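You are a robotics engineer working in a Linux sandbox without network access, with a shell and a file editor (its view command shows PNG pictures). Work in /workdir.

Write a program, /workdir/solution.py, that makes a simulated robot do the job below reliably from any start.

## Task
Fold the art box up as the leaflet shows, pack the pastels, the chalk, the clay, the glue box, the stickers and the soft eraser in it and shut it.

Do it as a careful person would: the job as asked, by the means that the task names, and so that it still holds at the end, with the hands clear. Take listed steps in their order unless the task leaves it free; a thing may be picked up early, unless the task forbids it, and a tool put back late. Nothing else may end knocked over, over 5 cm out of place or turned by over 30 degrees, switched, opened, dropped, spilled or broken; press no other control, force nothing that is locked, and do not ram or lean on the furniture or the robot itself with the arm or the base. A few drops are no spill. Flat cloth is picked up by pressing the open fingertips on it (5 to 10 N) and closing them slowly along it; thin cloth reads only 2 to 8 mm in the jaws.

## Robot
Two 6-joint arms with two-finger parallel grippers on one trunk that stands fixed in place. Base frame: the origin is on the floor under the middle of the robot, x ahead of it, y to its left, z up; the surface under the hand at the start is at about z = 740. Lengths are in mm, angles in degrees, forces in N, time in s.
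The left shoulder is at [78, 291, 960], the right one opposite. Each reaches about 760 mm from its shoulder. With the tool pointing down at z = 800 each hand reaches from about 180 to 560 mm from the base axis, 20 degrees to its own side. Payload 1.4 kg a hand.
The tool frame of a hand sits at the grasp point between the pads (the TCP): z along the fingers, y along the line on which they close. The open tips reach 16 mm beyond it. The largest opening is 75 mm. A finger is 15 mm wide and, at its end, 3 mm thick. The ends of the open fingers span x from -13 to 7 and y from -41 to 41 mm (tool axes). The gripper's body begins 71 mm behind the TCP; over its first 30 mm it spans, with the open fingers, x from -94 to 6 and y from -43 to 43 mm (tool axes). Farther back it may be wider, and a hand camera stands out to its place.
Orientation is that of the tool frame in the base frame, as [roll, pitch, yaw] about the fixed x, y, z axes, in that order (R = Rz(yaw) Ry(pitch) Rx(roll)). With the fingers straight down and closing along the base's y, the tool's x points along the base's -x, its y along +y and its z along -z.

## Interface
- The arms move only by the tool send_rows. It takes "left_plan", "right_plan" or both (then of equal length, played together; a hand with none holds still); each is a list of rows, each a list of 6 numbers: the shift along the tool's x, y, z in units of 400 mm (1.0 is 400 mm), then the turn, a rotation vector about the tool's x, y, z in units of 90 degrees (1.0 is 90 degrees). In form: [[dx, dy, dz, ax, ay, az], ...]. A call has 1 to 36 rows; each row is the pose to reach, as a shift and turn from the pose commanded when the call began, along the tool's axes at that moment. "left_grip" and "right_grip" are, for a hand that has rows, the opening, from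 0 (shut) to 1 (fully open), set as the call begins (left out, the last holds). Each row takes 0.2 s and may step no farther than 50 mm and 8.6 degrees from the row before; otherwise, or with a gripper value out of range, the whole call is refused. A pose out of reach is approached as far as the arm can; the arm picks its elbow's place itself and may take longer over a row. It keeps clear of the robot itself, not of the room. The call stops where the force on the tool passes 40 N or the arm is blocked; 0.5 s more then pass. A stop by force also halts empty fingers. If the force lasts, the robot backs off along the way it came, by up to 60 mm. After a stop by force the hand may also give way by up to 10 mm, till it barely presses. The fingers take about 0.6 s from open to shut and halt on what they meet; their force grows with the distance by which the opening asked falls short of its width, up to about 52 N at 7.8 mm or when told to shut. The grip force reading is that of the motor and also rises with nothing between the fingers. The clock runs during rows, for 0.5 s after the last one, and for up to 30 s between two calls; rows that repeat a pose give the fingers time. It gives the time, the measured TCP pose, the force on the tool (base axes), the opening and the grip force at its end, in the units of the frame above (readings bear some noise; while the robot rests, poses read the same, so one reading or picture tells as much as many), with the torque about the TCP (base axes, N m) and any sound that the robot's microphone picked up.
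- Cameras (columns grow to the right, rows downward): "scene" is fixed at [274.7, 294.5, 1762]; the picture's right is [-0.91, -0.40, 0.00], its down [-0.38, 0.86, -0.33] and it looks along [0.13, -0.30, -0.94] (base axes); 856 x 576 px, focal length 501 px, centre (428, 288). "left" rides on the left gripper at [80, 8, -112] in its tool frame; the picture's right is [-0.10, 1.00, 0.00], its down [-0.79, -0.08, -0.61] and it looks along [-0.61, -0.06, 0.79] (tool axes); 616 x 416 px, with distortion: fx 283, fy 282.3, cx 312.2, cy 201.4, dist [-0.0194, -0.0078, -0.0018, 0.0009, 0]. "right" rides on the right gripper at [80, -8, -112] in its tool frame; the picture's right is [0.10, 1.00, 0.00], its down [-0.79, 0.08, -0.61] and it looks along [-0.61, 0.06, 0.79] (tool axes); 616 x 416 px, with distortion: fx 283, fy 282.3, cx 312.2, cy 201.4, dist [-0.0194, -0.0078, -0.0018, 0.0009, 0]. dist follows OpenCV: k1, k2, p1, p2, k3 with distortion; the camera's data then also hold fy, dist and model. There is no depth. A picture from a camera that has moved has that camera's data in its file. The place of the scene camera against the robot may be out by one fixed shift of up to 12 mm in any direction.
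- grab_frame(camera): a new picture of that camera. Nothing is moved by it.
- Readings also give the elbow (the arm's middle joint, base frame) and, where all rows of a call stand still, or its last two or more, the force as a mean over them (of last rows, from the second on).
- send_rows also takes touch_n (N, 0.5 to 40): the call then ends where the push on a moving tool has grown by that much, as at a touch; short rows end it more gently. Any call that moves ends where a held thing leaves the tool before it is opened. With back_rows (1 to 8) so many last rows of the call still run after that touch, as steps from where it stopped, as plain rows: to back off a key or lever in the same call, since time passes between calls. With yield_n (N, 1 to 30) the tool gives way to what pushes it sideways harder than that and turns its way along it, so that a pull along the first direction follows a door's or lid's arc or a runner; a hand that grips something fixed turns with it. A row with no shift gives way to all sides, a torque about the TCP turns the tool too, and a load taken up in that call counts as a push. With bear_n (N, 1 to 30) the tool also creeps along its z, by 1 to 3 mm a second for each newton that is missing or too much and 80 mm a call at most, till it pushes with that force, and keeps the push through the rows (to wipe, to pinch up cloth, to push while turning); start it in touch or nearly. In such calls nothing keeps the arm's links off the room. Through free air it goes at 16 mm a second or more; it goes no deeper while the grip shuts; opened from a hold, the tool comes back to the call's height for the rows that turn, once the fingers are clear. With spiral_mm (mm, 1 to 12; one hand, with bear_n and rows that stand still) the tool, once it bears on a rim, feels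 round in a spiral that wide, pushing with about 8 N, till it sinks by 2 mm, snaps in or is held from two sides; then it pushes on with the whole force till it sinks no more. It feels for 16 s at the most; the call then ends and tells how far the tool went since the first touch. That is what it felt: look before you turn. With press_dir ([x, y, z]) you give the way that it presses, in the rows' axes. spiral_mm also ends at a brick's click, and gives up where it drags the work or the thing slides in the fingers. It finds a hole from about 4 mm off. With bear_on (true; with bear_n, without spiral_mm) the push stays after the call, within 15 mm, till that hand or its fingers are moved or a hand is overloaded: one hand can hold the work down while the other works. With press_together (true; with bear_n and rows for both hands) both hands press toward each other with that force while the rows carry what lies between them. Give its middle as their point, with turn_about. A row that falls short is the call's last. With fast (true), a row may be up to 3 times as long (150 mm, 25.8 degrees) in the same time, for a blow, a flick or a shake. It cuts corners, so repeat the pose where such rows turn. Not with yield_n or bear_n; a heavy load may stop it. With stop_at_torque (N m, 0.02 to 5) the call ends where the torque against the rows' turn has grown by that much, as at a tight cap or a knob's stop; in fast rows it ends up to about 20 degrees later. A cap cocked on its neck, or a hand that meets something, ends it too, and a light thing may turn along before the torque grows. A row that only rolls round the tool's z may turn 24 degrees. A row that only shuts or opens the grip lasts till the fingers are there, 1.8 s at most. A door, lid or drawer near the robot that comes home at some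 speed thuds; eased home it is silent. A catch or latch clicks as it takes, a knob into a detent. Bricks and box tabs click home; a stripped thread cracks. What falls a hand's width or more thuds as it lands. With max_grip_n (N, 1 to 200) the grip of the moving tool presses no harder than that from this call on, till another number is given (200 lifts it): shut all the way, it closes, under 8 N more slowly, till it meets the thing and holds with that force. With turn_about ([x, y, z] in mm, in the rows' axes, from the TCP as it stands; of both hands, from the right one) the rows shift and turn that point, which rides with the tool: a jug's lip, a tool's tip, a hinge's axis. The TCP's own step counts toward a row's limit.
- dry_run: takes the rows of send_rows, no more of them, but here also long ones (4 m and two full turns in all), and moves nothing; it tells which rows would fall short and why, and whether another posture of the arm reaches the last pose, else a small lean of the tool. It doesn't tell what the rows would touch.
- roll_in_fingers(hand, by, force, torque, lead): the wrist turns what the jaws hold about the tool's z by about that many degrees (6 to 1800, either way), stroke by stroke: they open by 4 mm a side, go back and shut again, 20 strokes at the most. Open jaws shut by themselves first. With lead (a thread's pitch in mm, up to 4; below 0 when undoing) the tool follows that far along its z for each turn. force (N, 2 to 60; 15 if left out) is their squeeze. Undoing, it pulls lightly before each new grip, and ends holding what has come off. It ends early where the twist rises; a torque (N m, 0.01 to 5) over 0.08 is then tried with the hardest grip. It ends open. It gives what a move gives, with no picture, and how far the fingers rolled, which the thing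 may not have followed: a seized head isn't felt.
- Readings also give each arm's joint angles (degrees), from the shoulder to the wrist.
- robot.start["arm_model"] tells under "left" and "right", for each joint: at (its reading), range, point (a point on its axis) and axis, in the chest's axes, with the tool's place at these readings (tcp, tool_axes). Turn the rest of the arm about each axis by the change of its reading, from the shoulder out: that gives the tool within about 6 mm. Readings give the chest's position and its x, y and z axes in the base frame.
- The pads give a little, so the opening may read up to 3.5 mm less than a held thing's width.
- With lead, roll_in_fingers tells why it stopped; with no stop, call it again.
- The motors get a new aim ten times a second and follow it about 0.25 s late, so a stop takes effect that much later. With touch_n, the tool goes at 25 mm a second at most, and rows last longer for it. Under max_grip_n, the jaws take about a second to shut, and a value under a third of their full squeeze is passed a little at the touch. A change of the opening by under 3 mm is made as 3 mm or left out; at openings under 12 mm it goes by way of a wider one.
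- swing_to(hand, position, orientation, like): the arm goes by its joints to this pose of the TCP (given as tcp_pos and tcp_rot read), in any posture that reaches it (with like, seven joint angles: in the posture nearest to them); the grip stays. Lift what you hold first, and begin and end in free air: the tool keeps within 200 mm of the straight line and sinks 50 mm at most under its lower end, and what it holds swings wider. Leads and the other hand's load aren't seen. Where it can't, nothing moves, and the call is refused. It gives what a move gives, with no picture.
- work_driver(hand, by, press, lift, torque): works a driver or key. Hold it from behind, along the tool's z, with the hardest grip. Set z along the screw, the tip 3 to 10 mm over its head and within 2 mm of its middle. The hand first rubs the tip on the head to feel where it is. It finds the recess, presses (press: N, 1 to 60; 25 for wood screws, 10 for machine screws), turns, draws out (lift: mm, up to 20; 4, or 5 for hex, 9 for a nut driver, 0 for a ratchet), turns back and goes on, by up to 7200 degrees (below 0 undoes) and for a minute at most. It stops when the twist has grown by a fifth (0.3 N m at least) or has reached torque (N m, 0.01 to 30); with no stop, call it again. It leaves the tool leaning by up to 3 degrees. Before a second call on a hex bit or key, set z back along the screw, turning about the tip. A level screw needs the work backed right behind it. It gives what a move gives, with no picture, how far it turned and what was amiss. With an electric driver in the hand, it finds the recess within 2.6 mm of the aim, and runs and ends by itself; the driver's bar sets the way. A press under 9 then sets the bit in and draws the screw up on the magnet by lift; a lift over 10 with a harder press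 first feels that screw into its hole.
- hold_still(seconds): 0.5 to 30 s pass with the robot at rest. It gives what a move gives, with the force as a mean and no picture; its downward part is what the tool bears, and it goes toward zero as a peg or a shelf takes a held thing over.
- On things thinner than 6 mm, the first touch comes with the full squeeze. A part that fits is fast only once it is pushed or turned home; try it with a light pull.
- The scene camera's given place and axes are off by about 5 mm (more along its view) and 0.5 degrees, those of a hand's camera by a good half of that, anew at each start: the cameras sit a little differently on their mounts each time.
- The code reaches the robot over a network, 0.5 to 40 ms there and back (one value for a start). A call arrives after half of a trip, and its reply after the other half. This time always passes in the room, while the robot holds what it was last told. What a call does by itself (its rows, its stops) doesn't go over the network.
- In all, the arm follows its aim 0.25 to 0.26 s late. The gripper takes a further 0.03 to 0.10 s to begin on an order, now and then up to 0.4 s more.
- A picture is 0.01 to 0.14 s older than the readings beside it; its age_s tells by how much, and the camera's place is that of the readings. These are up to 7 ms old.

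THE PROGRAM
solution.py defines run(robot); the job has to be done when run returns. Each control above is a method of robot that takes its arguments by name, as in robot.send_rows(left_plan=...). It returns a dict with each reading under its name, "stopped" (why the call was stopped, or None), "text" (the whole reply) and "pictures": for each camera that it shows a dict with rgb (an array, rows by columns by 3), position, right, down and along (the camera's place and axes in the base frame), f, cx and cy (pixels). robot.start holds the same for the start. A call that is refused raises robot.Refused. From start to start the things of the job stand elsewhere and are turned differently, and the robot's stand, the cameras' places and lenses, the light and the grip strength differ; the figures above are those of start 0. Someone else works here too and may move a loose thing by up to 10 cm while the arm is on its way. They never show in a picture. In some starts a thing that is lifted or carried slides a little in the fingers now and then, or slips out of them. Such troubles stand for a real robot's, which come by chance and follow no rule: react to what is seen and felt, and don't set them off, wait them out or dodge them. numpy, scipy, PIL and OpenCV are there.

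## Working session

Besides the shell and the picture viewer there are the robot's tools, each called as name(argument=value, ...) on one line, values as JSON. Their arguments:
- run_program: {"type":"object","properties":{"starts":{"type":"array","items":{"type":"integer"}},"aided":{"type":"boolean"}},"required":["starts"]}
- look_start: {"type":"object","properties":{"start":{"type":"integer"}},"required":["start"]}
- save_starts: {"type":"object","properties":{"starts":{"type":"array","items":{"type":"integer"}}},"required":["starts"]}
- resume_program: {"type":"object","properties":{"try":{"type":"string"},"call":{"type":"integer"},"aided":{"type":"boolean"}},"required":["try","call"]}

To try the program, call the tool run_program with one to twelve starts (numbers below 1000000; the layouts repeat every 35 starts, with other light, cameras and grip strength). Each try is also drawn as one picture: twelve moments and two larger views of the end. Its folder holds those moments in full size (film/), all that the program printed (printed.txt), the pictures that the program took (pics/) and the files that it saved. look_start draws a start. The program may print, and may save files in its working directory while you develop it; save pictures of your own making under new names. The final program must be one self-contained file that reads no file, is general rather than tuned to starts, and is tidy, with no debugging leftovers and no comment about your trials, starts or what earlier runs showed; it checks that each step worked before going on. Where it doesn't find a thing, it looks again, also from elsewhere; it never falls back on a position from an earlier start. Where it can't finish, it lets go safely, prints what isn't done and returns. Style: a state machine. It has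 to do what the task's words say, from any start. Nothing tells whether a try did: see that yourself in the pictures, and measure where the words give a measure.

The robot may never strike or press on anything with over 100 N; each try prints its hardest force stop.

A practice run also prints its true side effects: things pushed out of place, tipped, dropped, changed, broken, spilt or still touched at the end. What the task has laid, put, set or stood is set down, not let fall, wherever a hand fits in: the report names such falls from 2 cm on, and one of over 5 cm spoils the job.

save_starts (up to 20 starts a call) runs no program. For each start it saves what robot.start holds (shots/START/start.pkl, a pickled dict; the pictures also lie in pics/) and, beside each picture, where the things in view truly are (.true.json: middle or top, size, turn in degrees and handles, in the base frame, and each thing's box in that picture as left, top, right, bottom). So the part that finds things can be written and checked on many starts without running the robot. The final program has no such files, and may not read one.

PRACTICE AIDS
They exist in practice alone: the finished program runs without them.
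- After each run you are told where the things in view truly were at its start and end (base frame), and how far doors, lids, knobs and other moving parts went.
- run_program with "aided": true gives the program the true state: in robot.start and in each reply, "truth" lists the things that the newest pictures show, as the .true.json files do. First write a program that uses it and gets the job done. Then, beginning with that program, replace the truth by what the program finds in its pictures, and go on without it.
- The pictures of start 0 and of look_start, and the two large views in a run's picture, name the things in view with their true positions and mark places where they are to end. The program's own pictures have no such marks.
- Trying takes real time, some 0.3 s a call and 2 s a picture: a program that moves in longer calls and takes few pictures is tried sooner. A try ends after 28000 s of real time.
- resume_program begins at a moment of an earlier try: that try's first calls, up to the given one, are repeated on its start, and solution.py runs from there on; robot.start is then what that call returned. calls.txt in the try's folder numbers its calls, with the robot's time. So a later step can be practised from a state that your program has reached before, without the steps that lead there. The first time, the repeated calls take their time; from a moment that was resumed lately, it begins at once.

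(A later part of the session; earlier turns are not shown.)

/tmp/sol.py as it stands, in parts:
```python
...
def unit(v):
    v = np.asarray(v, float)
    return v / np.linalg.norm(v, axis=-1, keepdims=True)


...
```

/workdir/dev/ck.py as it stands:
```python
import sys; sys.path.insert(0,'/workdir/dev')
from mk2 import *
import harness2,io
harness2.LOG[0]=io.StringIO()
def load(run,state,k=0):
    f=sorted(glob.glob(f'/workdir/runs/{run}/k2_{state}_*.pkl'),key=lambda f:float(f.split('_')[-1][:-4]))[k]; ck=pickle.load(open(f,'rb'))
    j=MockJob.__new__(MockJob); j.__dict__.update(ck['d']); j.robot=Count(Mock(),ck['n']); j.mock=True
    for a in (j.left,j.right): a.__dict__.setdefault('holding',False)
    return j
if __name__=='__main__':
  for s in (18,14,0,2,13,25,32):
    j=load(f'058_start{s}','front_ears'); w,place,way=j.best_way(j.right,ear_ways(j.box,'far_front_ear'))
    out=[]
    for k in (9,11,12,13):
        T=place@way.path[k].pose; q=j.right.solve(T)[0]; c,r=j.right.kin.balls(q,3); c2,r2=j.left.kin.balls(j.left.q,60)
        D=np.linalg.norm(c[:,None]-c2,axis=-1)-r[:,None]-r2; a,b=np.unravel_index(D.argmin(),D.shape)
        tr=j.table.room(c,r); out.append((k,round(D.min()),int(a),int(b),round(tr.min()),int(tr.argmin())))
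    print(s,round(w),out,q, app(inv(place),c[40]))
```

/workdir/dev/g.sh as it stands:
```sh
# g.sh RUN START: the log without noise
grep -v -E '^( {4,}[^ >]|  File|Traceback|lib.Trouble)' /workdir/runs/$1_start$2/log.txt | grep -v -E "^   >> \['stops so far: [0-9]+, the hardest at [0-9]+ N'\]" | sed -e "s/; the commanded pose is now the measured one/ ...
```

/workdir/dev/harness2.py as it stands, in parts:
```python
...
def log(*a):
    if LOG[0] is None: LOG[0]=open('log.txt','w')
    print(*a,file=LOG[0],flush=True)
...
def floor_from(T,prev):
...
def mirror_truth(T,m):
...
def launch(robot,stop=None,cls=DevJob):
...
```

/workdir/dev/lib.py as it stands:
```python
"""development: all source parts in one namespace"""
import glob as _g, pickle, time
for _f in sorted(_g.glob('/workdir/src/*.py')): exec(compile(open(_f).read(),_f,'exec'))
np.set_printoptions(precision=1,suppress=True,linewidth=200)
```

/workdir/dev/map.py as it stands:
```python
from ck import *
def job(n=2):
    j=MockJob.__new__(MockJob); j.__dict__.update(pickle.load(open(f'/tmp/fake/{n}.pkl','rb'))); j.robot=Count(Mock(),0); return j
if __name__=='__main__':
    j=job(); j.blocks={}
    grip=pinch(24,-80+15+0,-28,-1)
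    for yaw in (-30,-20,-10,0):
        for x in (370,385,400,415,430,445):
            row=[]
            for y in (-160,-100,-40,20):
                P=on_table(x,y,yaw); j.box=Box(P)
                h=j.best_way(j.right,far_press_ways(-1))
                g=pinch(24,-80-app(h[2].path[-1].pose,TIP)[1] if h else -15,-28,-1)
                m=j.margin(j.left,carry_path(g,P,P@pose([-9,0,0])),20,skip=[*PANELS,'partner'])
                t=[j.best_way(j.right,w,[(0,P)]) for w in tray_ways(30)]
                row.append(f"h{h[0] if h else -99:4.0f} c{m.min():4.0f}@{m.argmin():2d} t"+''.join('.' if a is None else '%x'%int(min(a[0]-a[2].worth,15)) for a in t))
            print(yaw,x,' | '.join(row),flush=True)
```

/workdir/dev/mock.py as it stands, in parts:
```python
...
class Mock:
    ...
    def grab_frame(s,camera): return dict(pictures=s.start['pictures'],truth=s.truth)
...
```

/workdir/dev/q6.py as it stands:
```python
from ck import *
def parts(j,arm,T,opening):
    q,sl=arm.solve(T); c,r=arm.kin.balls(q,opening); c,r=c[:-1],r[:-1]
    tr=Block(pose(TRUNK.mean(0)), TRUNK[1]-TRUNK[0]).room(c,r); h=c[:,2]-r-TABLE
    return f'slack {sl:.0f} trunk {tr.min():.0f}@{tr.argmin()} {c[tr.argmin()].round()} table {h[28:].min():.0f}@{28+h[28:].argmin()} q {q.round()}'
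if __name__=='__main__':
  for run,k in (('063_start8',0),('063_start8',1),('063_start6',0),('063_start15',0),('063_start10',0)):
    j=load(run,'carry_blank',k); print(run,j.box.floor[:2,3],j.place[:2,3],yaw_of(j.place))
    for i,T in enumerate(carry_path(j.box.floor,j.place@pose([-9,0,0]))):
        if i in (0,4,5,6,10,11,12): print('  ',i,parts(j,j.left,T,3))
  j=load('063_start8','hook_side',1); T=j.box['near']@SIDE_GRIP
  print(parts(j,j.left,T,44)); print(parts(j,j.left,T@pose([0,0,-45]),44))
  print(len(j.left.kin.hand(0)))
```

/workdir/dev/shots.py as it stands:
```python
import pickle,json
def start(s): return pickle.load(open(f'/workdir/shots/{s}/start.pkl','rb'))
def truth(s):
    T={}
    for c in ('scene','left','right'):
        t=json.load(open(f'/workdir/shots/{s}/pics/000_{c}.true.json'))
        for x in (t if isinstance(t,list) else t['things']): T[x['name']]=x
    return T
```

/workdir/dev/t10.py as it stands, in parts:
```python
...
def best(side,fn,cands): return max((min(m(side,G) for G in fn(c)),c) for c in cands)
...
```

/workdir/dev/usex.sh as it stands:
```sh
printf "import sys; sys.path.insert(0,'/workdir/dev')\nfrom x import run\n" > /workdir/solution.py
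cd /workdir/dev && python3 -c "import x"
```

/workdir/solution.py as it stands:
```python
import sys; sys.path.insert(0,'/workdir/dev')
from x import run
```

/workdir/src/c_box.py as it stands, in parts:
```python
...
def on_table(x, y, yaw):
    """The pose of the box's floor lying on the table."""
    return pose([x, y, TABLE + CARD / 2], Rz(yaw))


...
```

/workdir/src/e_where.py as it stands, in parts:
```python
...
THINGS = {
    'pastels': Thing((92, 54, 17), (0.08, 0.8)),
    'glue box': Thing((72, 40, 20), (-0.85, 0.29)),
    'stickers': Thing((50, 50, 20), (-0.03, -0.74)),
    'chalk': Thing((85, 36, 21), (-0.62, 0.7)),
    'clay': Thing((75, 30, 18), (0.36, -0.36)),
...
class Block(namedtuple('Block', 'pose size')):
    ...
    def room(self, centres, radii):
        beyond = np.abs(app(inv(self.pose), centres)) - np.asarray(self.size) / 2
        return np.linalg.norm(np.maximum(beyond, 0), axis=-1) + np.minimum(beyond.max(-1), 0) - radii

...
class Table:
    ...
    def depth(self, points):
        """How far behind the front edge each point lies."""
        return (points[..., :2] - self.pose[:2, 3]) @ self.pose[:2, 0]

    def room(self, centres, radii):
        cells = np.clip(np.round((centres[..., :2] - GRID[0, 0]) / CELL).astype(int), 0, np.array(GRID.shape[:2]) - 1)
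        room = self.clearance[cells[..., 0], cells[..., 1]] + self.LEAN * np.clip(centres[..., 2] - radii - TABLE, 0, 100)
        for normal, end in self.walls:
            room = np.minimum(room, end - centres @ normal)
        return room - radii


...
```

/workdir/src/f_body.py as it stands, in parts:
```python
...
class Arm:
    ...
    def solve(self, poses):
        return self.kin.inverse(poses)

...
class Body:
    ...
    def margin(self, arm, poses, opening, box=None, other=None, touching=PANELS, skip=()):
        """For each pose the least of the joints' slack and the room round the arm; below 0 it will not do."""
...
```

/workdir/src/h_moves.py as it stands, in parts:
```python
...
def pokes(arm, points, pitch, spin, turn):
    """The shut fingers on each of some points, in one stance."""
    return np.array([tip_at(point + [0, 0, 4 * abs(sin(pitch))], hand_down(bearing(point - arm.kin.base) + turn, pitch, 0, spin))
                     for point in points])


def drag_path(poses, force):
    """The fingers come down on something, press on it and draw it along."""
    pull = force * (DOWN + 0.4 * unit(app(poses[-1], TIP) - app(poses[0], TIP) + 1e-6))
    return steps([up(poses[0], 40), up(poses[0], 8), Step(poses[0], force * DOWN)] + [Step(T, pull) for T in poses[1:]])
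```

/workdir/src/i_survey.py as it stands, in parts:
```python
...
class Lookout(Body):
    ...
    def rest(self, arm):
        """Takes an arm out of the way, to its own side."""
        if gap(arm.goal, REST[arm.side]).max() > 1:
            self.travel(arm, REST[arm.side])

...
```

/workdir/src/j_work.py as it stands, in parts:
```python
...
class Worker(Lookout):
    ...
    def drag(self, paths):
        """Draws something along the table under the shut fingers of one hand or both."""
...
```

View /workdir/runs/063_start4/film.png

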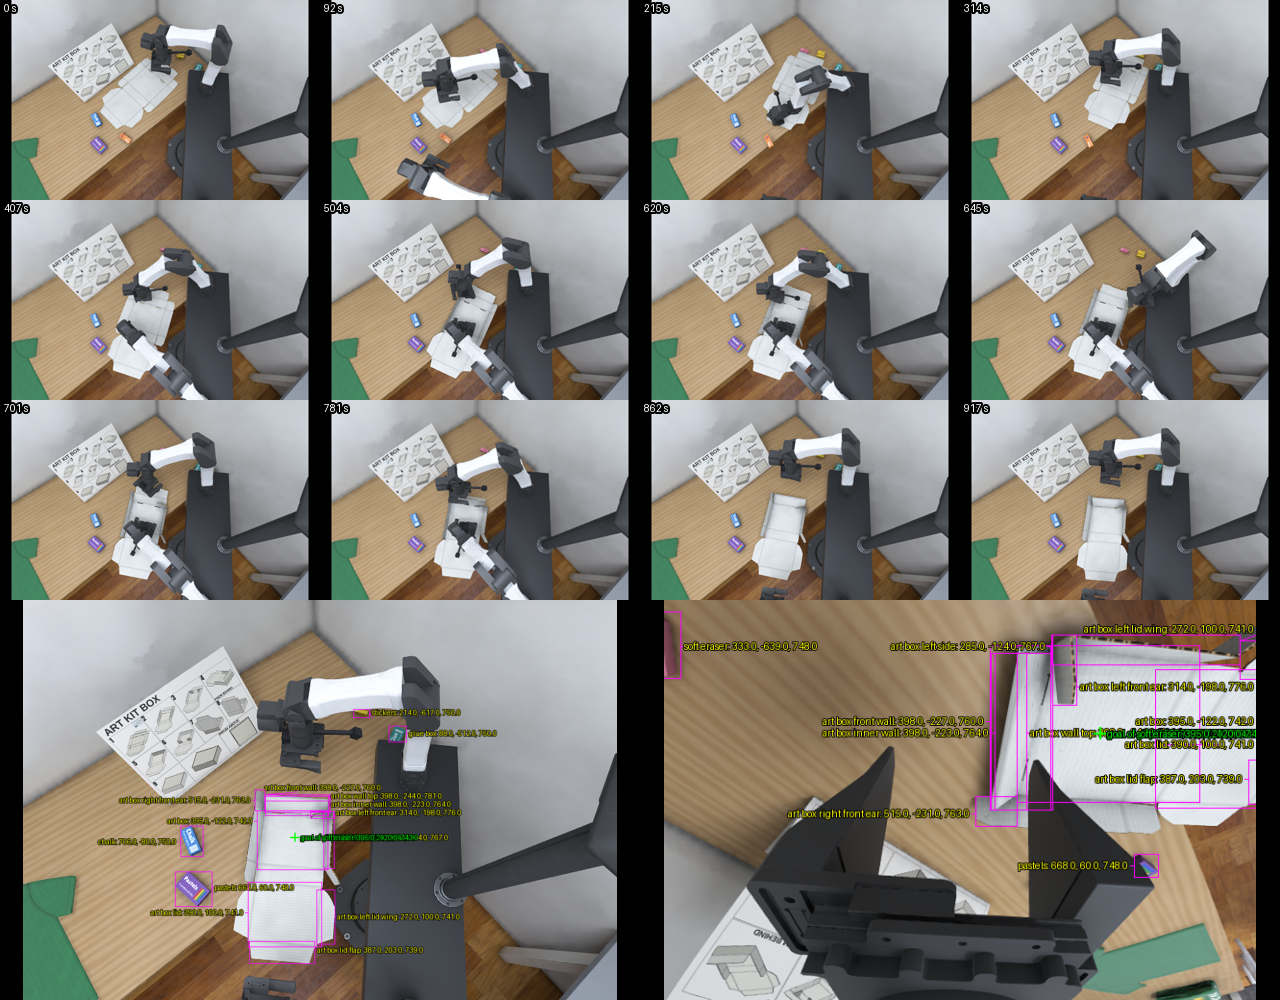

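```bash
cd /workdir/dev; cat > q7.py <<'E'
from q6 import *
for run in ('063_start4','063_start6','063_start10','063_start11','063_start16','063_start28'):
    j=load(run,'front_ears',1); T=inv(j.box.floor)@j.left.pose
    P=[app(T,[x,y,15]) for y in (-39,39) for x in (-7,5)]
    print(run,[p.round(0).tolist() for p in P],j.table.depth(app(j.box.floor,P)).round(),j.left.force)
E
python3 q7.py; cd ..; sh dev/g.sh 063 7 170 | grep -v -E 'evidence' | head -120
```

```text
063_start4 [[-45.0, 82.0, 1.0], [-44.0, 92.0, -5.0], [32.0, 81.0, 13.0], [33.0, 91.0, 7.0]] [-13. -17.  53.  49.] [ 0.9  2.8 25.4]
063_start6 [[-41.0, 75.0, 3.0], [-40.0, 85.0, -4.0], [36.0, 79.0, 15.0], [37.0, 89.0, 9.0]] [170. 175. 241. 246.] [ 1.3  0.9 26.5]
063_start10 [[-40.0, 74.0, 3.0], [-39.0, 84.0, -4.0], [37.0, 77.0, 15.0], [38.0, 87.0, 8.0]] [153. 157. 229. 232.] [ 1.2  1.7 26. ]
063_start11 [[-42.0, 73.0, 1.0], [-41.0, 83.0, -5.0], [35.0, 76.0, 13.0], [36.0, 86.0, 6.0]] [104. 108. 177. 181.] [ 1.6  0.9 25. ]
063_start16 [[-42.0, 74.0, 4.0], [-42.0, 84.0, -3.0], [35.0, 78.0, 15.0], [35.0, 87.0, 9.0]] [127. 131. 201. 205.] [ 1.2  1.1 27.5]
063_start28 [[-41.0, 73.0, 4.0], [-41.0, 83.0, -3.0], [36.0, 77.0, 14.0], [36.0, 87.0, 7.0]] [ 79.  81. 156. 158.] [ 1.8  0.4 24.2]
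blank [ 359.4 -340.2] -66.2 err [1.4 0.8] -0.2 offsets [-0.6  0.5 -0.3 -0.4 -1.2  0.4 -0.3 -0.9  0.4  0.1 -0.1] [-0.5  0.   0.5 -3.2 -2.   1.   0.3  2.7 -1.6 -0.1 -0.2]
things [('past', (3, 2, -1, 17)), ('glue', (2, -3, -4, 20)), ('stic', (359, 1082, 17, 20)), ('chal', (4, 0, 4, 21)), ('clay', (2, 0, 2, 18)), ('soft', (2, 0, -1, 16))]
table [ 217.8 -217.8] -45.0 [(array([ 0.7, -0.7,  0. ]), np.float64(978.6357851621818)), (array([-0.7, -0.7,  0. ]), np.float64(373.35238046649715))]
== plan_work at call 48, 72 s, cpu 22.5
work -7.7 [ 400. -130.] -15 [(280, -275, -28), (400, -130, -15)] {'clay'} [] 0
== drag_blank at call 50, 83 s, cpu 3.0
SNAP 0 look 0.94 [ 359. -340.] -66 err [ 0.1 -0.  -0. ] tilt 0 
drag 9 2 [ 308. -299.] -42
  poked: l tip [ -5.7 108.4  -2.6] err [-5.7 -4.6 -7.5] [-0.6  2.5 -0.9] F [-4.8 -0.8 10.6] w 0.0
  poked: r tip [  65.8 -114.8    0.7] err [ 0.8  0.2 -0.7] [ 0.1 -0.3  0.1] F [ 0.4 -0.3  9.9] w 0.0
  drawn: l tip [-133.7   64.7   -1.3] err [-2.6  4.9 -6.2] [0.  1.1 0.8] F [2.1 2.7 7.3] w 0.0
  drawn: r tip [  44.5 -104.6    0.9] err [ 3.3 -1.7 -0.4] [-0.3 -0.4 -0.1] F [ 3.3 -1.1  9.1] w 0.0
  lost 0.26
SNAP 1 look 0.94 [ 350. -315.] -62 err [0.3 0.3 0.1] tilt 0 
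== drag_blank at call 60, 111 s, cpu 1.0
SNAP 2 look 0.95 [ 349. -315.] -62 err [ 0.3 -0.1  0.1] tilt 0 
drag 9 2 [ 296. -285.] -36
  poked: l tip [ -8.2 173.6  -3. ] err [-8.2 -1.4 -7.4] [-0.4  2.4  0.4] F [-5.8 -1.9 11.4] w 0.0
  poked: r tip [  64.8 -115.8    0.6] err [-0.2 -0.8 -0.8] [ 0.1 -0.3  0.1] F [ 0.4 -0.3  8.3] w 0.0
  drawn: l tip [-162.5  109.2   -1.9] err [-4.7  1.1 -6.3] [-0.3  1.2  0.3] F [3.7 2.1 8.3] w 0.0
  drawn: r tip [  58.9 -109.8    0.7] err [ 7.6 -6.6 -0.6] [-1.7 -1.6  0. ] F [ 4.5 -3.7 10.5] w 0.0
  lost 0.2
SNAP 3 look 0.94 [ 346. -308.] -59 err [0.4 0.  0.1] tilt 0 
== drag_blank at call 77, 148 s, cpu 1.0
SNAP 4 look 0.95 [ 346. -308.] -59 err [ 0.3 -0.2  0.2] tilt 0 
drag 9 2 [ 292. -281.] -34
  poked: l tip [ -9.8 110.4  -2.9] err [-9.9 -2.6 -7.4] [-0.4  2.7 -0.6] F [-3.5  0.3 13.2] w 0.0
  poked: r tip [  64.8 -115.5    0.7] err [-0.2 -0.5 -0.7] [-0.  -0.3  0.1] F [-0.5  0.1 10.2] w 0.0
  drawn: l tip [-129.1   55.6   -2.4] err [-5.5  1.3 -6.9] [ 0.1  1.4 -0. ] F [2.3 2.4 9.9] w 0.0
  drawn: r tip [  56.1 -105.     0.6] err [ 2.8 -1.3 -0.6] [-0.3 -0.4  0. ] F [ 3.  -2.1  7.2] w 0.0
   >> ["left hand out of reach, approached as far as the arm can: row 2 (row 2: the arm would meet the robot's body; short by 4.0 mm and 1.0 degrees)"]
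PRINT drag_blank: a move fell short
== recover at call 94, 181 s, cpu 0.5
  OFF right [19.   4.2] call 96 [-23.7  19.9 124.7  40.8  90.1   0.7] [-23.6  18.5 122.9  42.2  93.9   0.2]
   >> ["left hand out of reach, approached as far as the arm can: row 1 (row 1: the arm would meet the robot's body; short by 10.0 mm and 0.0 degrees)"]
   >> ['left hand out of reach, approached as far as the arm can: row 14 (row 14: joint 4 at its end (1 is at the shoulder); short by 8.0 mm and 1.0 degrees)']
  lost 0.08
SNAP 5 look 0.08 [ 340. -294.] -63 err [247.5  -7.5  22.9] tilt 0 
== plan_work at call 103, 195 s, cpu 0.6
work -7.7 [ 400. -130.] -15 [(320, -292, -27), (400, -130, -15)] {'clay'} ['clay'] 0
draw clay [645. -70.] [ 471. -116.]
  found clay [713.7 -18.2 749. ] err [-0.7 -0.8  0. ] 2 (75, 30, 18) tilt 0 views 6
  pick clay right [85.8 28.7]
draw clay [714. -18.] [579.  18.]
  found clay [713.1 -19.2 749. ] err [-1.4 -1.9  0. ] 4 (75, 30, 18) tilt 0 views 2
  pick clay right [1.2 2. ]
  CLOSE right 0 [-77.4 453.9  20. ]
  poked: r tip [-77.1 447.8  12.4] err [ 0.3 -6.1 -7.7] [-1.9 -0.2  0.1] F [-0.6 -6.9  8.7] w 0.0
  OFF right [70.2 11.8] call 124 [ 26.2  61.2  97.5 -32.6  87.3  86.3] [ 27.1  63.   99.6 -25.1  85.4  84.8]
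  drawn: r tip [-167.9  340.9   -0.6] err [  2.9  -8.7 -20.6] [-3.3 -0.6 -0.6] F [1.8 2.4 4.6] w 0.0
   >> ['heard: thud, thud']
  found clay [714.5 -19.  749. ] err [-0.  -1.7  0. ] 2 (75, 30, 18) tilt 0 views 6
  drawn clay [140.9   0.2]
draw clay [714. -19.] [579.  17.]
  found clay [712.7 -20.  749. ] err [-1.8 -2.7  0. ] 4 (75, 30, 18) tilt 0 views 2
  pick clay right [2.1 1.7]
  CLOSE right 0 [-76.7 453.2  20. ]
  poked: r tip [-78.  447.1  12.8] err [-1.2 -6.  -7.3] [-2.   0.   0.2] F [-0.2 -2.7  7.6] w 0.0
  OFF right [70.1 12.2] call 141 [ 25.8  61.1  98.1 -33.   88.7  86.4] [ 27.1  62.9  99.8 -25.3  85.4  84.9]
  drawn: r tip [-158.9  339.8   -3.2] err [ 11.2  -9.1 -23.1] [-3.4 -1.1 -2.1] F [2.2 3.3 3.3] w 0.0
  found clay [713.2 -18.4 749. ] err [-1.3 -1.   0. ] 6 (75, 30, 18) tilt 0 views 2
  drawn clay [138.6   4.2]
draw clay [713. -18.] [578.  18.]
  found clay [713.  -19.4 749. ] err [-1.5 -2.   0. ] 4 (75, 30, 18) tilt 0 views 2
  pick clay right [1.  1.8]
  CLOSE right 0 [-79.1 453.6  20. ]
  poked: r tip [-79.3 448.   13. ] err [-0.2 -5.6 -7. ] [-1.9  0.   0.1] F [ 0.4 -2.8  6.9] w 0.0
  OFF right [70.4 12.1] call 152 [ 25.8  61.2  97.7 -32.6  88.4  86.5] [ 27.3  63.   99.6 -25.1  85.4  84.8]
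  drawn: r tip [-160.5  340.1   -2.9] err [ 12.   -9.3 -22.9] [-3.5 -0.9 -2.1] F [3.2 4.1 3.2] w 0.0
  found clay [712.9 -18.8 749. ] err [-1.6 -1.4  0. ] 7 (75, 30, 18) tilt 0 views 2
  drawn clay [139.8   1.2]
draw clay [713. -19.] [578.  17.]
  found clay [712.7 -18.9 749. ] err [-1.8 -1.6  0. ] 5 (75, 30, 18) tilt 0 views 2
  pick clay right [0.3 2.4]
  CLOSE right 0 [-80.2 453.5  20. ]
  poked: r tip [-81.1 446.8  12.5] err [-0.9 -6.6 -7.6] [-1.9 -0.1  0.2] F [ 0.3 -1.5  7.8] w 0.0
  OFF right [70.7 12.2] call 164 [ 26.1  61.2  97.7 -32.5  89.   86.7] [ 27.4  63.   99.6 -25.1  85.4  84.9]
  drawn: r tip [-161.5  340.6   -3.2] err [ 12.1  -8.5 -23.1] [-3.6 -1.1 -2.5] F [3.  2.6 2.8] w 0.0
  found clay [712.8 -18.7 749. ] err [-1.7 -1.4  0. ] 8 (75, 30, 18) tilt 0 views 2
  drawn clay [139.8   0.4]
draw clay [713. -19.] [578.  18.]
  found clay [712.8 -19.  749. ] err [-1.7 -1.6  0. ] 5 (75, 30, 18) tilt 0 views 2
  pick clay right [0.3 3.1]
  CLOSE right 0 [-80.3 453.5  20. ]
  poked: r tip [-80.6 448.3  12.6] err [-0.3 -5.2 -7.5] [-2.1  0.   0.1] F [-0.1 -2.   6.4] w 0.0
  OFF right [70.1 12.1] call 175 [ 26.   61.2  97.8 -32.7  88.4  86.3] [ 27.4  63.   99.6 -25.1  85.4  84.9]
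  drawn: r tip [-162.3  339.8   -2.9] err [ 11.4  -9.4 -22.9] [-3.5 -1.1 -2. ] F [2.7 3.4 3.9] w 0.0
  found clay [712.6 -18.5 749. ] err [-1.9 -1.2  0. ] 7 (75, 30, 18) tilt 0 views 2
  drawn clay [139.8   0.9]
draw clay [713. -19.] [577.  18.]
  found clay [712.8 -19.7 749. ] err [-1.7 -2.3  0. ] 4 (75, 30, 18) tilt 0 views 2
  pick clay right [1.2 2.4]
  CLOSE right 0 [-79.2 453.2  20. ]
  poked: r tip [-80.1 447.4  12.6] err [-0.9 -5.9 -7.4] [-1.9  0.   0. ] F [-0.7 -3.8  7.2] w 0.0
  OFF right [70.4 12.3] call 186 [ 26.   61.2  97.8 -32.7  88.9  86.7] [ 27.3  63.   99.7 -25.2  85.3  84.8]
  drawn: r tip [-161.1  340.3   -3.1] err [ 11.5  -8.6 -23.1] [-3.5 -1.  -2.5] F [2.2 3.6 3.3] w 0.0
  found clay [713.  -18.6 749. ] err [-2.4 -1.2  0. ] 7 (75, 30, 18) tilt 0 views 2
  drawn clay [140.4   1.5]
PRINT plan_work: the clay does not come into the hand
== recover at call 188, 357 s, cpu 9.3
  lost 0.0
SNAP 6 look 0.15 [ 273. -465.] -104 err  tilt 180 
== plan_work at call 194, 364 s, cpu 0.5
work -7.7 [ 400. -130.] -15 [(400, -130, -15)] {'soft eraser'} ['soft eraser'] 0
  found soft eraser [ 324.1 -582.   750.8] err [ 1.9 -0.8  2.8] 0 (60, 26, 16) tilt 0 views 2
  pick soft eraser right [3.1 0.5]
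  at soft eraser: r tip [100.9  78.3   9.6] err [0.1 0.8 3.6] [ 0.3 -0.   0.1] F [0.5 0.6 0. ] w 51.8
  lifted: r tip [99.1 74.9 42.2] err [-1.7 -2.5 -3.7] [-0.4  0.3 -0. ] F [-1.  -2.  -0.8] w 25.1
  put: r tip [222.   72.6   8.2] err [-1.9 -0.4  5. ] [-0.1  0.2  0.1] F [-1.3 -1.   2.4] w 25.1
  found soft eraser [ 290.3 -698.9  748. ] err [ 0.1 -2.8  0. ] 0 (60, 26, 16) tilt 0 views 2
  put soft eraser [1.1 0. ]
== drag_blank at call 213, 392 s, cpu 2.7
  lost 0.14
SNAP 7 look 0.14 [ 275. -465.] -104 err  tilt 180 
drag 4 1 [ 299. -401.] -104
  poked: r tip [-0.9 53.9 -1.9] err [-0.9 -1.1 -3.3] [-0.  -0.1 -0.2] F [ 0.   0.2 10.7] w 0.0
  OFF right [46.  10.5] call 223 [-17.6  38.9 108.2  35.7  97.7  -1.9] [-15.7  41.  109.1  33.9  87.2   1.2]
  drawn: r tip [-62.3  66.9  -2.1] err [23.2  2.1 -3.5] [ 0.5 -5.6  1. ] F [ 8.2 -0.4  9.1] w 0.0
  lost 0.09
SNAP 8 look 0.24 [ 405. -545.] -91 err  tilt 180 
```

View /workdir/runs/063_start7/film.png

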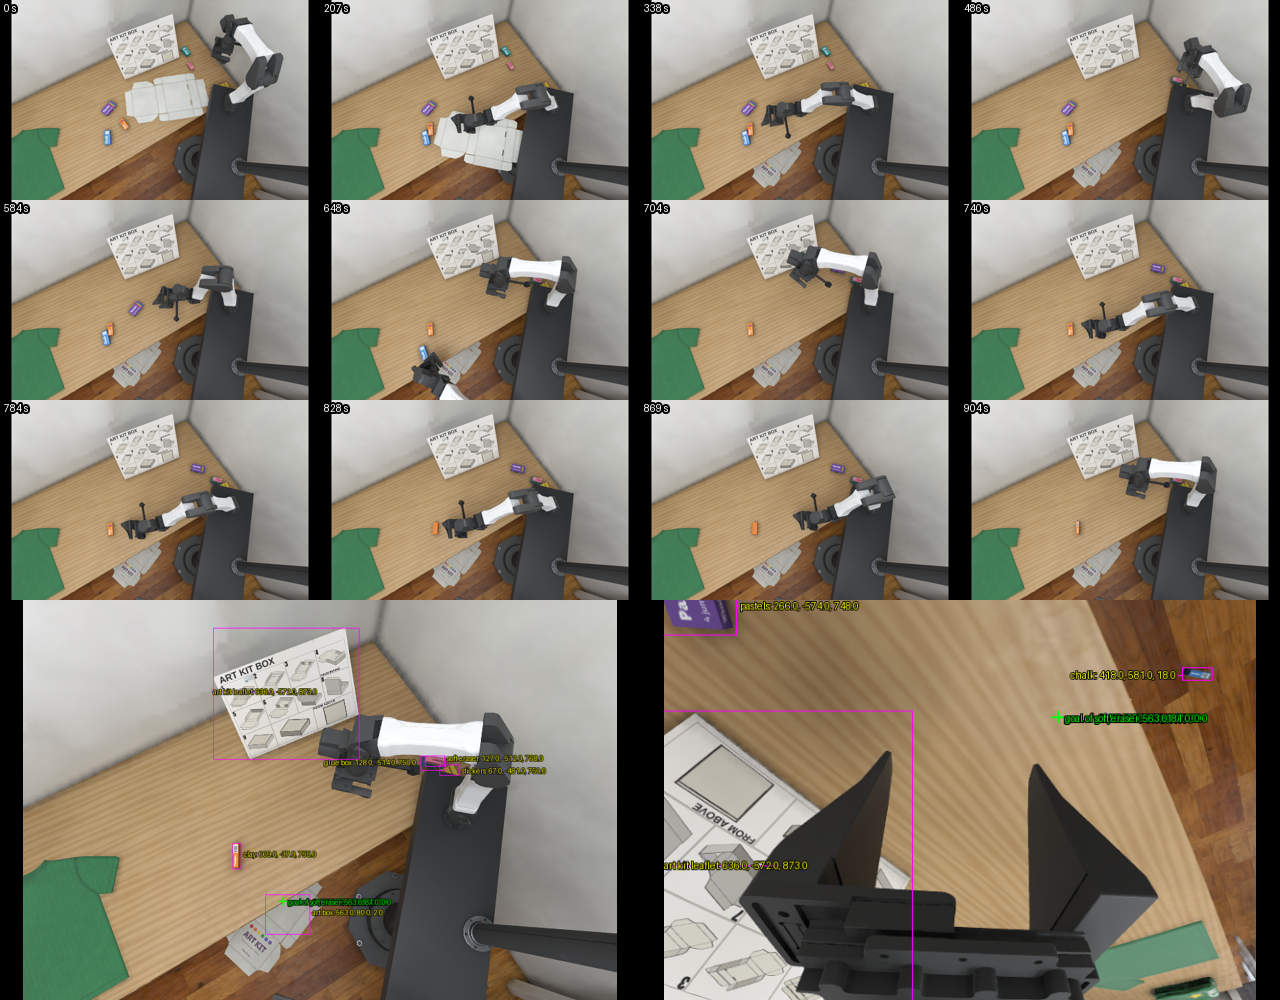

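```bash
cd /workdir/dev; cat > q7.py <<'E'
from map import *
import shots
j=job(2); j.blocks={}; j.box=Box(on_table(400,900,0)); arm=j.right
for z in (2.8,18):
  for pitch,spin in ((36,0),(40,0),(43,0),(46,0),(50,0),(46,15),(50,15),(50,-15),(50,30),(55,30),(50,90),(60,90)):
    P=np.array([[60+r,-300,TABLE+z] for r in range(550,800,5)]); T=pokes(arm,P,pitch,spin,0)
    q,sl=arm.solve(T); ok=sl>3; k=np.flatnonzero(ok)[-1]
    print(z,pitch,spin,'reach',P[k,0]-60,'room',j.room(arm,q[k],0,touching=PANELS,skip=['partner']).round(1))
R=[]
for n in range(35):
    T=shots.truth(n)
    for k in THINGS:
        if k in T:
            p=np.array(T[k]['centre'][:2]); r=min(np.linalg.norm(p-[60,s]) for s in (300,-300))
            if r>630: R.append((n,k[:4],round(r)))
print(R)
E
python3 q7.py; cat ../src/e_where.py
```

```text
2.8 36 0 reach 635.0 room 22.2
2.8 40 0 reach 655.0 room 19.7
2.8 43 0 reach 665.0 room 19.7
2.8 46 0 reach 675.0 room 16.6
2.8 50 0 reach 690.0 room 6.6
2.8 46 15 reach 675.0 room 19.7
2.8 50 15 reach 690.0 room 10.2
2.8 50 -15 reach 690.0 room 7.1
2.8 50 30 reach 695.0 room 16.6
2.8 55 30 reach 710.0 room 5.8
2.8 50 90 reach 715.0 room 14.2
2.8 60 90 reach 735.0 room 10.8
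18 36 0 reach 635.0 room 23.4
18 40 0 reach 650.0 room 23.2
18 43 0 reach 665.0 room 21.1
18 46 0 reach 675.0 room 20.9
18 50 0 reach 690.0 room 19.5
18 46 15 reach 675.0 room 21.2
18 50 15 reach 690.0 room 19.8
18 50 -15 reach 690.0 room 19.8
18 50 30 reach 695.0 room 18.3
18 55 30 reach 710.0 room 17.1
18 50 90 reach 715.0 room 16.3
18 60 90 reach 735.0 room 13.4
[(4, 'past', 638), (4, 'chal', 677), (7, 'past', 728), (7, 'chal', 705), (9, 'stic', 638), (11, 'clay', 654), (11, 'soft', 680), (12, 'stic', 644), (13, 'stic', 668), (19, 'stic', 716), (21, 'chal', 684), (24, 'stic', 630), (24, 'clay', 657), (24, 'soft', 704), (27, 'soft', 635), (30, 'clay', 633), (34, 'chal', 652)]


# ---------------------------------------------------------------- finding things on the table

CELL = 4
GRID = np.stack(np.meshgrid(np.arange(40, 900, CELL), np.arange(-820, 820, CELL), indexing='ij'), -1).astype(float)
Thing = namedtuple('Thing', 'size hue')
THINGS = {
    'pastels': Thing((92, 54, 17), (0.08, 0.8)),
    'glue box': Thing((72, 40, 20), (-0.85, 0.29)),
    'stickers': Thing((50, 50, 20), (-0.03, -0.74)),
    'chalk': Thing((85, 36, 21), (-0.62, 0.7)),
    'clay': Thing((75, 30, 18), (0.36, -0.36)),
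    'soft eraser': Thing((60, 26, 16), (0.3, 0.45)),
}


class Block(namedtuple('Block', 'pose size')):
    """A solid with square corners."""

    def room(self, centres, radii):
        beyond = np.abs(app(inv(self.pose), centres)) - np.asarray(self.size) / 2
        return np.linalg.norm(np.maximum(beyond, 0), axis=-1) + np.minimum(beyond.max(-1), 0) - radii

    def aligned(self, other):
        """The same solid, with its frame turned to lie as nearly as it can like that of another."""
        turn = yaw_of(other.pose) - yaw_of(self.pose)
        return Block(self.pose @ pose(R=Rz(turn - wrap(turn, 90 if self.size[0] == self.size[1] else 180))), self.size)

    def top(self):
        return self.pose[2, 3] + self.size[2] / 2

    def bottom(self):
        return self.pose[2, 3] - self.size[2] / 2

    def outline(self):
        """Points all over its middle plane."""
        return app(self.pose, np.array(list(itertools.product(np.linspace(-0.5, 0.5, 7), np.linspace(-0.5, 0.5, 4), [0]))) * self.size)

    def corners(self):
        return app(self.pose, np.array(list(itertools.product((-0.5, 0.5), repeat=3))) * self.size)


def from_above(views, images, height=0):
    """For each cell of the table: the images' mean value there, and how many of the views see it."""
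    total = seen = 0
    for view, image in zip(views, images):
        points = np.dstack([GRID, np.full(GRID.shape[:2], TABLE + height)])
        pixels, steep = view.project(points), np.clip(-4 * unit(points - view.pose[:3, 3])[..., 2] - 0.6, 0, 1)
        total, seen = total + steep * sample(image * view.free, pixels), seen + steep * sample(view.free, pixels)
    return (total / (seen + 0.3)).astype(np.float32), seen


def footprint(box, margin=0):
    """The cells that lie under the box or within margin of it."""
    cells = np.zeros(GRID.shape[:2], np.uint8)
    for name in NAMES:
        corners = (box.corners(name)[:, :2] - GRID[0, 0]) / CELL
        cv2.fillConvexPoly(cells, np.round(corners[:, ::-1]).astype(np.int32), 1)
    return ndimage.distance_transform_edt(1 - cells) * CELL <= margin


def blank_guesses(views):
    """The places that look like card of the flat blank's shape amid wood, the likeliest first."""
    middle, half, boxes = np.array(GRID.shape[:2]) // 2, 100, []
    shape = Box(on_table(*GRID[tuple(middle)], 0))
    inner, outer = (footprint(shape, margin)[tuple(slice(k - half, k + half + 1) for k in middle)] for margin in (0, 30))
    kernel = (inner / inner.sum() - (outer ^ inner) / (outer ^ inner).sum()).astype(np.float32)
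    for names in (['scene'], ['left'], ['right'], ['scene', 'left', 'right']):
        some = [view for view in views if view.camera.name in names]
        evidence, guesses = from_above(some, [view.blank for view in some])[0], []
        for yaw in range(-180, 180, 4):
            turned = cv2.warpAffine(kernel, cv2.getRotationMatrix2D((half, half), yaw, 1), kernel.shape)
            score = cv2.filter2D(evidence, -1, turned, borderType=cv2.BORDER_CONSTANT) * (GRID[..., 0] < 650)
            guesses.append((score.max(), *GRID.reshape(-1, 2)[score.argmax()], yaw))
        best = max(guesses)
        reverse = max(guess for guess in guesses if abs(wrap(guess[3] - best[3])) > 120)
        boxes += [Box(on_table(*guess[1:])) for guess in (best, reverse)]
    return sorted(boxes, key=lambda box: -sum(max(swivel(box, view, 10)[1], 0) for view in views))


def find_blank(views):
    """The flat blank, with the cameras calibrated on it; None if the pictures do not bear out any guess."""
    for box in blank_guesses(views)[:4]:
        for view in views:
            view.camera.mount = np.zeros(6)
            if view.camera.arm:
                view.camera.arm.kin = Kinematics(view.camera.arm.side, 0 * ARM_DOUBT)
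        for doubt in (10, 6, 3):
            box, sighted = calibrate(box, views, doubt)
        if len(sighted) > 0.6 * len(views):
            return box
    return None


class Table:
    """The table's front edge, the walls round the table and what stands on it."""
    LEAN = 0.3  # how far the leaflet leans back for each mm of its height

    def __init__(self, views, blank, things):
        wood, seen = from_above(views, (view.like((0, 0), 0.15) for view in views))
        known = footprint(blank, 12)
        for block in things:
            known |= block.room(np.dstack([GRID, np.full(known.shape, block.pose[2, 3])]), 0) < 25
        votes = np.where(known, 0, (wood - 0.45) * np.minimum(seen, 1))
        self.pose = self.front_edge(votes, blank)
        x, y = np.moveaxis(app(inv(self.pose), np.dstack([GRID, 0 * seen]))[..., :2], -1, 0)
        bare = ndimage.binary_opening((wood * seen > 0.6) | (wood > 0.5) | known, np.ones((3, 3))) & (x > 0)
        parts = ndimage.label(bare)[0]
        bare = parts == np.bincount(parts[parts > 0]).argmax()
        self.walls = []
        for across, normal in ((x, (1, 0, 0)), (y, (0, 1, 0)), (-y, (0, -1, 0))):
            end = np.percentile(across[bare], 99.9)
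            beyond = (across > end + 10) & (across < end + 40) & (x > 0) & (seen > 0.5)
            if beyond.sum() > 100:
                self.walls.append((self.pose[:3, :3] @ normal, end + self.pose[:3, 3] @ self.pose[:3, :3] @ normal))
        clutter = ndimage.binary_opening(~bare & (x > 60) & (seen > 0.5), np.ones((17, 17)))
        self.clearance = CELL * np.float32(ndimage.distance_transform_edt(~clutter) - ndimage.distance_transform_edt(clutter))
        self.bare = bare

    @staticmethod
    def front_edge(votes, blank):
        """The frame, with x into the table, on the line ahead that has the most wood just behind it and the least just before."""
        near, best = np.linalg.norm(GRID - blank.floor[:2, 3], axis=-1) < 600, (-np.inf, None)
        for yaw in np.arange(-70, 70, 0.5):
            ahead = np.array([cos(yaw), sin(yaw)])
            depths = np.arange(100, max(blank.floor[:2, 3] @ ahead, 200), 2)
            score = np.correlate(np.histogram(GRID[near] @ ahead, depths, weights=votes[near])[0], np.repeat([-1, 1], 20), 'same')
            if score.max() > best[0]:
                best = score.max(), pose([*depths[score.argmax()] * ahead, TABLE], Rz(yaw))
        return best[1]

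    def depth(self, points):
        """How far behind the front edge each point lies."""
        return (points[..., :2] - self.pose[:2, 3]) @ self.pose[:2, 0]

    def room(self, centres, radii):
        cells = np.clip(np.round((centres[..., :2] - GRID[0, 0]) / CELL).astype(int), 0, np.array(GRID.shape[:2]) - 1)
        room = self.clearance[cells[..., 0], cells[..., 1]] + self.LEAN * np.clip(centres[..., 2] - radii - TABLE, 0, 100)
        for normal, end in self.walls:
            room = np.minimum(room, end - centres @ normal)
        return room - radii


COMPASS = np.stack([cos(np.arange(0, 360, 15)), sin(np.arange(0, 360, 15))])


def coloured(view, name):
    """1 for the pixels that have a thing's own colour, full or washed out."""
    hue = np.float32(THINGS[name].hue)
    reach = min(0.55 * np.linalg.norm(hue), 0.55 * np.linalg.norm(hue - CARD_HUE) + 0.05, 0.4)
    return ((view.like(hue, reach) + view.like(0.65 * hue, 0.45 * reach)) * view.free > 0).astype(np.uint8)


def in_sight(view, point, box, blocks):
    """1 for the pixels in which neither the robot, the box nor one of the blocks hides what lies round a point."""
    eye, hidden = view.pose[:3, 3], np.zeros(view.free.shape, np.uint8)
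    shapes = [box.corners(name) for name in NAMES if app(inv(box[name]), [eye, point])[:, 2].prod() < 0]
    for block in blocks:
        local = app(inv(block.pose), [eye, point]) / block.size
        if not ((local.min(0) > 0.5) | (local.max(0) < -0.5)).any():
            shapes.append(block.corners())
    for corners in shapes:
        if app(inv(view.pose), corners)[:, 2].min() > 20:
            cv2.fillConvexPoly(hidden, cv2.convexHull(view.project(corners).astype(np.int32)), 1)
    return view.free * (1 - hidden)


Patch = namedtuple('Patch', 'view rim scale')  # the scale is in pixels per mm


def patch_round(view, mask, point, length):
    """What has a thing's colour round a point; None if that is too little."""
    scale = view.focal[0] / np.linalg.norm(point - view.pose[:3, 3])
    size = int(6 * scale) // 2 * 2 + 3
    patches = cv2.morphologyEx(cv2.morphologyEx(mask, cv2.MORPH_CLOSE, np.ones((size, size))), cv2.MORPH_OPEN, np.ones((3, 3)))
    _, labels, stats, middles = cv2.connectedComponentsWithStats(patches)
    areas = stats[:, 4] / scale ** 2
    near = (np.linalg.norm(middles - view.project(point), axis=1) < (length / 2 + 20) * scale) & (areas > 60) & (areas < 9000)
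    if areas[near].sum() < 400:
        return None
    return Patch(view, np.vstack(cv2.findContours(near[labels].astype(np.uint8), cv2.RETR_EXTERNAL, cv2.CHAIN_APPROX_NONE)[0])[:, 0], scale)


def fit_thing(size, patches, point, box, blocks):
    """How badly a thing of this size that lies at the height of a point fits the patches, and the thing as it fits best."""
    shapes, best = [], (np.inf, None)
    for view, rim, scale in patches:
        sight = cv2.erode(in_sight(view, point + [0, 0, size[2] / 2], box, blocks), np.ones((int(2 * scale) * 2 + 7,) * 2))
        reaches = rim @ COMPASS
        whole = reaches[sight[rim[:, 1], rim[:, 0]] < 0.5].max(0, initial=-np.inf) < reaches.max(0) - 8 * scale
        if whole.sum() > 6:
            shapes.append((view, reaches.max(0), whole, scale))
    if max((whole.sum() for _, _, whole, _ in shapes), default=0) < 14:
        return best

    def lying(x, size):
        return Block(pose([*x[:2], point[2] + size[2] / 2], Rz(x[2])), size)

    def misses(x, size):
        corners = lying(x, size).corners()
        gaps = [((view.project(corners) @ COMPASS).max(0) - reach, whole, scale) for view, reach, whole, scale in shapes]
        return np.concatenate([np.where(whole, gap, np.minimum(gap, 0)) / (0.5 + scale) for gap, whole, scale in gaps])

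    middle = optimize.least_squares(lambda x: misses([*x, 0], (size[1],) * 2 + size[2:]), point[:2], loss='soft_l1', max_nfev=8).x
    for order, doubt in (((0, 1, 2), 1), ((0, 2, 1), 2), ((1, 2, 0), 2)):
        faces = tuple(size[k] for k in order)
        yaw = min(range(0, 180, 15), key=lambda yaw: np.abs(misses([*middle, yaw], faces)).sum())
        fit = optimize.least_squares(misses, [*middle, yaw], loss='cauchy', f_scale=2, args=(faces,), max_nfev=25)
        miss = doubt * np.minimum(np.abs(fit.fun), 6).sum() / sum(whole.sum() for _, _, whole, _ in shapes)
        if miss < best[0]:
            best = miss, lying(fit.x, faces)
    return best


def lies_flat(block, blocks):
    """Whether a thing lies by itself on the table or the box's floor, or else on one of the blocks."""
    if block.bottom() < TABLE + 4:
        return all(other.room(block.outline(), 0).min() > -6 for other in blocks)
    return any(abs(other.top() - block.bottom()) < 1 and other.room(block.pose[:3, 3] - [0, 0, block.size[2] / 2], 0) < 4 for other in blocks)


def find_thing(name, views, box, blocks=(), where=True, height=10):
    """A thing in one of the cells where, at about that height, amid the box and other blocks; None if it is not seen clearly."""
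    size, masks = THINGS[name].size, [coloured(view, name) for view in views]
    share = from_above(views, masks, height)[0]
    score = (cv2.GaussianBlur(share, (0, 0), 12 / CELL) - cv2.GaussianBlur(share, (0, 0), 45 / CELL)
             - 3 * cv2.dilate(np.maximum(cv2.blur(share, (30, 30)) - 0.45, 0), np.ones((41, 41)))) * where
    peaks = sorted(np.argwhere((score > 0.12) & (score == cv2.dilate(score, np.ones((21, 21))))).tolist(), key=lambda k: -score[tuple(k)])
    best = 3.2, None
    for point in (np.r_[GRID[tuple(k)], TABLE + height] for k in peaks[:4]):
        patches = list(filter(None, (patch_round(view, mask, point, size[0]) for view, mask in zip(views, masks))))
        levels = [TABLE + CARD * (outside(box.corners('floor')[:, :2], point) < 0)]
        levels += [block.top() for block in blocks if block.room(point, 0) < size[0]]
        for level in levels + [TABLE + 12, TABLE + 30, TABLE + 50]:
            if level in levels or best[0] > 1.5:
                miss, block = fit_thing(size, patches, np.r_[point[:2], level], box, blocks)
                miss = miss if block and lies_flat(block, blocks) else 1.3 * miss + 0.5
                best = min(best, (miss, block), key=lambda fit: fit[0])
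    return best[1]
```

```bash
cd /workdir; for d in runs/06[0-3]_start*; do grep -E -A9 '^draw ' $d/log.txt | grep -E '^draw |poked|OFF|  drawn [a-z]' | cut -c1-125 | sed "s/^/$(basename $d | sed s/_start/_/) /" ; done | grep -v -E '^063_(4|7|12) ' | head -70
```

```text
062_19 draw stickers [ 755. -468.] [ 580. -426.]
062_19   poked: r tip [ 271.6 -487.6   16. ] err [-4.5  1.9 -6.3] [0.7 1.6 0.2] F [-2.7  0.8  6.7] w 0.0
062_21 draw chalk [744. 277.] [564. 283.]
062_21   poked: l tip [412.1 246.   15.5] err [-7.3  3.  -6.6] [0.6 2.3 0.1] F [-6.1  1.9  8.8] w 0.0
062_21   drawn chalk [6.9 2.7]
063_24 draw stickers [ 787. -348.] [ 607. -348.]
063_24   poked: r tip [ 256.2 -364.5   14.8] err [-4.2  2.1 -6.5] [0.5 1.6 0. ] F [-1.7  0.1  6.5] w 0.0
063_24   drawn stickers [4.3 6.1]
063_24 draw soft eraser [ 743. -475.] [ 569. -429.]
063_24   poked: r tip [ 208.2 -483.4   10.8] err [-5.5  2.8 -6.6] [ 0.8  1.9 -0.3] F [-2.5  2.   8.2] w 0.0
063_24   drawn soft eraser [4.4 0.5]
```

```bash
cd /workdir; cat > dev/x.py <<'E'
from harness2 import *
class X(DevJob):
    def truth(s):
        T={t['name']:t for c in ('scene','right') for t in mirror_truth(s.robot.grab_frame(camera=c)['truth'],s.mirror)}
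        return floor_from(T,None)
    def drag_blank(s):
        arm=s.left; s.rest(s.left); s.rest(s.right); sign=1
        for pitch,spin in ((48,0),(50,25),(55,40),(50,90),(60,90),(50,-90),(48,0),(50,25),(55,40),(50,90),(60,90),(50,-90)):
            B=s.truth(); s.box=Box(B); best=None
            for spot in itertools.product((0,-40,40),(60,113,150,200,250)):
                p=app(B,[*spot,CARD/2]); d=sign*unit((arm.kin.base-p)*[1,1,0])*40
                P=pokes(arm,p+np.outer([0,.5,1],d),pitch,spin,0); m=min(s.margin(arm,P,0).min(),s.table.depth(p+d)-15,s.table.depth(p)-15)
                if best is None or m>best[0]: best=m,spot,P,p
            m,spot,P,p=best
            if m<0: log(pitch,spin,'no',m); continue
            s.drag({arm:drag_path(P,10)})
            B2=s.truth(); log('RESULT',pitch,spin,sign,round(m),spot,'card moved',app(B2,[*spot,CARD/2])-p,'wanted',app(P[-1],TIP)-app(P[0],TIP))
            if np.linalg.norm(app(B2,[*spot,CARD/2])-p)>15: sign=-sign
def run(robot): launch(robot,None,X)
E
sh dev/usex.sh
```

```text
(no output)
```

resume_program(try="063_start7", call=50, aided=true)

```text
start 7: the program ran to its end; ended at 237 s after 81 calls; force stops 0; side effects: none; picture: runs/065_start7/film.png
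truly, at the start (base frame, mm): art box middle [358.0, -341.0, 741.0], turned -66.0 degrees; pastels middle [771.0, -144.0, 748.0], turned -113.0 degrees; art box inside top [360.0, -340.0, 743.0], turned -66.0 degrees; chalk middle [713.0, 35.0, 750.0], turned -68.0 degrees; clay middle [643.0, -70.0, 749.0], turned -38.0 degrees; glue box middle [379.0, -687.0, 750.0], turned -41.0 degrees; stickers middle [67.0, -482.0, 750.0], turned 125.0 degrees; soft eraser middle [321.0, -582.0, 748.0], turned 133.0 degrees; art box inner wall middle [200.0, -410.0, 741.0], turned to -0.0 degrees (shut 90.0, open 0.0); art box right front ear middle [307.0, -503.0, 741.0], turned to -0.0 degrees (shut 90.0, open 0.0); art box wall top middle [227.0, -399.0, 741.0], turned to -0.0 degrees (shut 90.0, open 0.0); art box front wall middle [255.0, -387.0, 741.0], turned to -0.0 degrees (shut 90.0, open 0.0); art box right side middle [410.0, -458.0, 741.0], turned to 0.0 degrees (shut 90.0, open 0.0); art box left front ear middle [204.0, -269.0, 741.0], turned to -0.0 degrees (shut 90.0, open 0.0); art box left side middle [306.0, -224.0, 741.0], turned to 0.0 degrees (shut 90.0, open 0.0)
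truly, at the end (base frame, mm): art box middle [358.0, -341.0, 741.0], turned -66.0 degrees; pastels middle [771.0, -144.0, 748.0], turned -113.0 degrees; art box inside top [360.0, -340.0, 743.0], turned -66.0 degrees; chalk middle [713.0, 35.0, 750.0], turned -68.0 degrees; clay middle [643.0, -70.0, 749.0], turned -38.0 degrees; glue box middle [379.0, -687.0, 750.0], turned -41.0 degrees; stickers middle [67.0, -482.0, 750.0], turned 125.0 degrees; soft eraser middle [321.0, -582.0, 748.0], turned 133.0 degrees; art box left side middle [306.0, -224.0, 741.0], turned to 0.0 degrees (shut 90.0, open 0.0); art box front wall middle [255.0, -387.0, 741.0], turned to -0.0 degrees (shut 90.0, open 0.0); art box left front ear middle [204.0, -269.0, 741.0], turned to -0.0 degrees (shut 90.0, open 0.0); art box back wall middle [462.0, -295.0, 741.0], turned to -0.0 degrees (shut 90.0, open 0.0); art box wall top middle [227.0, -399.0, 741.0], turned to -0.0 degrees (shut 90.0, open 0.0); art box left back ear middle [410.0, -178.0, 741.0], turned to 0.0 degrees (shut 90.0, open 0.0); art box inner wall middle [200.0, -410.0, 741.0], turned to -0.0 degrees (shut 90.0, open 0.0); art box right side middle [410.0, -458.0, 741.0], turned to 0.0 degrees (shut 90.0, open 0.0)
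truly, parts that move: art box inner wall turns from 90 (shut) to 0 (open) degrees: -0 at the start, -0 to -0 on the way, -0 at the end; art box right front ear turns from 90 (shut) to 0 (open) degrees: -0 at the start, -0 to -0 on the way, -0 at the end; art box wall top turns from 90 (shut) to 0 (open) degrees: -0 at the start, -0 to -0 on the way, -0 at the end; art box front wall turns from 90 (shut) to 0 (open) degrees: -0 at the start, -0 to -0 on the way, -0 at the end; art box right side turns from 90 (shut) to 0 (open) degrees: 0 at the start, 0 to 0 on the way, 0 at the end; art box left front ear turns from 90 (shut) to 0 (open) degrees: -0 at the start, -0 to -0 on the way, -0 at the end; art box left side turns from 90 (shut) to 0 (open) degrees: 0 at the start, 0 to 0 on the way, 0 at the end; art box left back ear turns from 90 (shut) to 0 (open) degrees: 0 at the start, 0 to 0 on the way, 0 at the end
```

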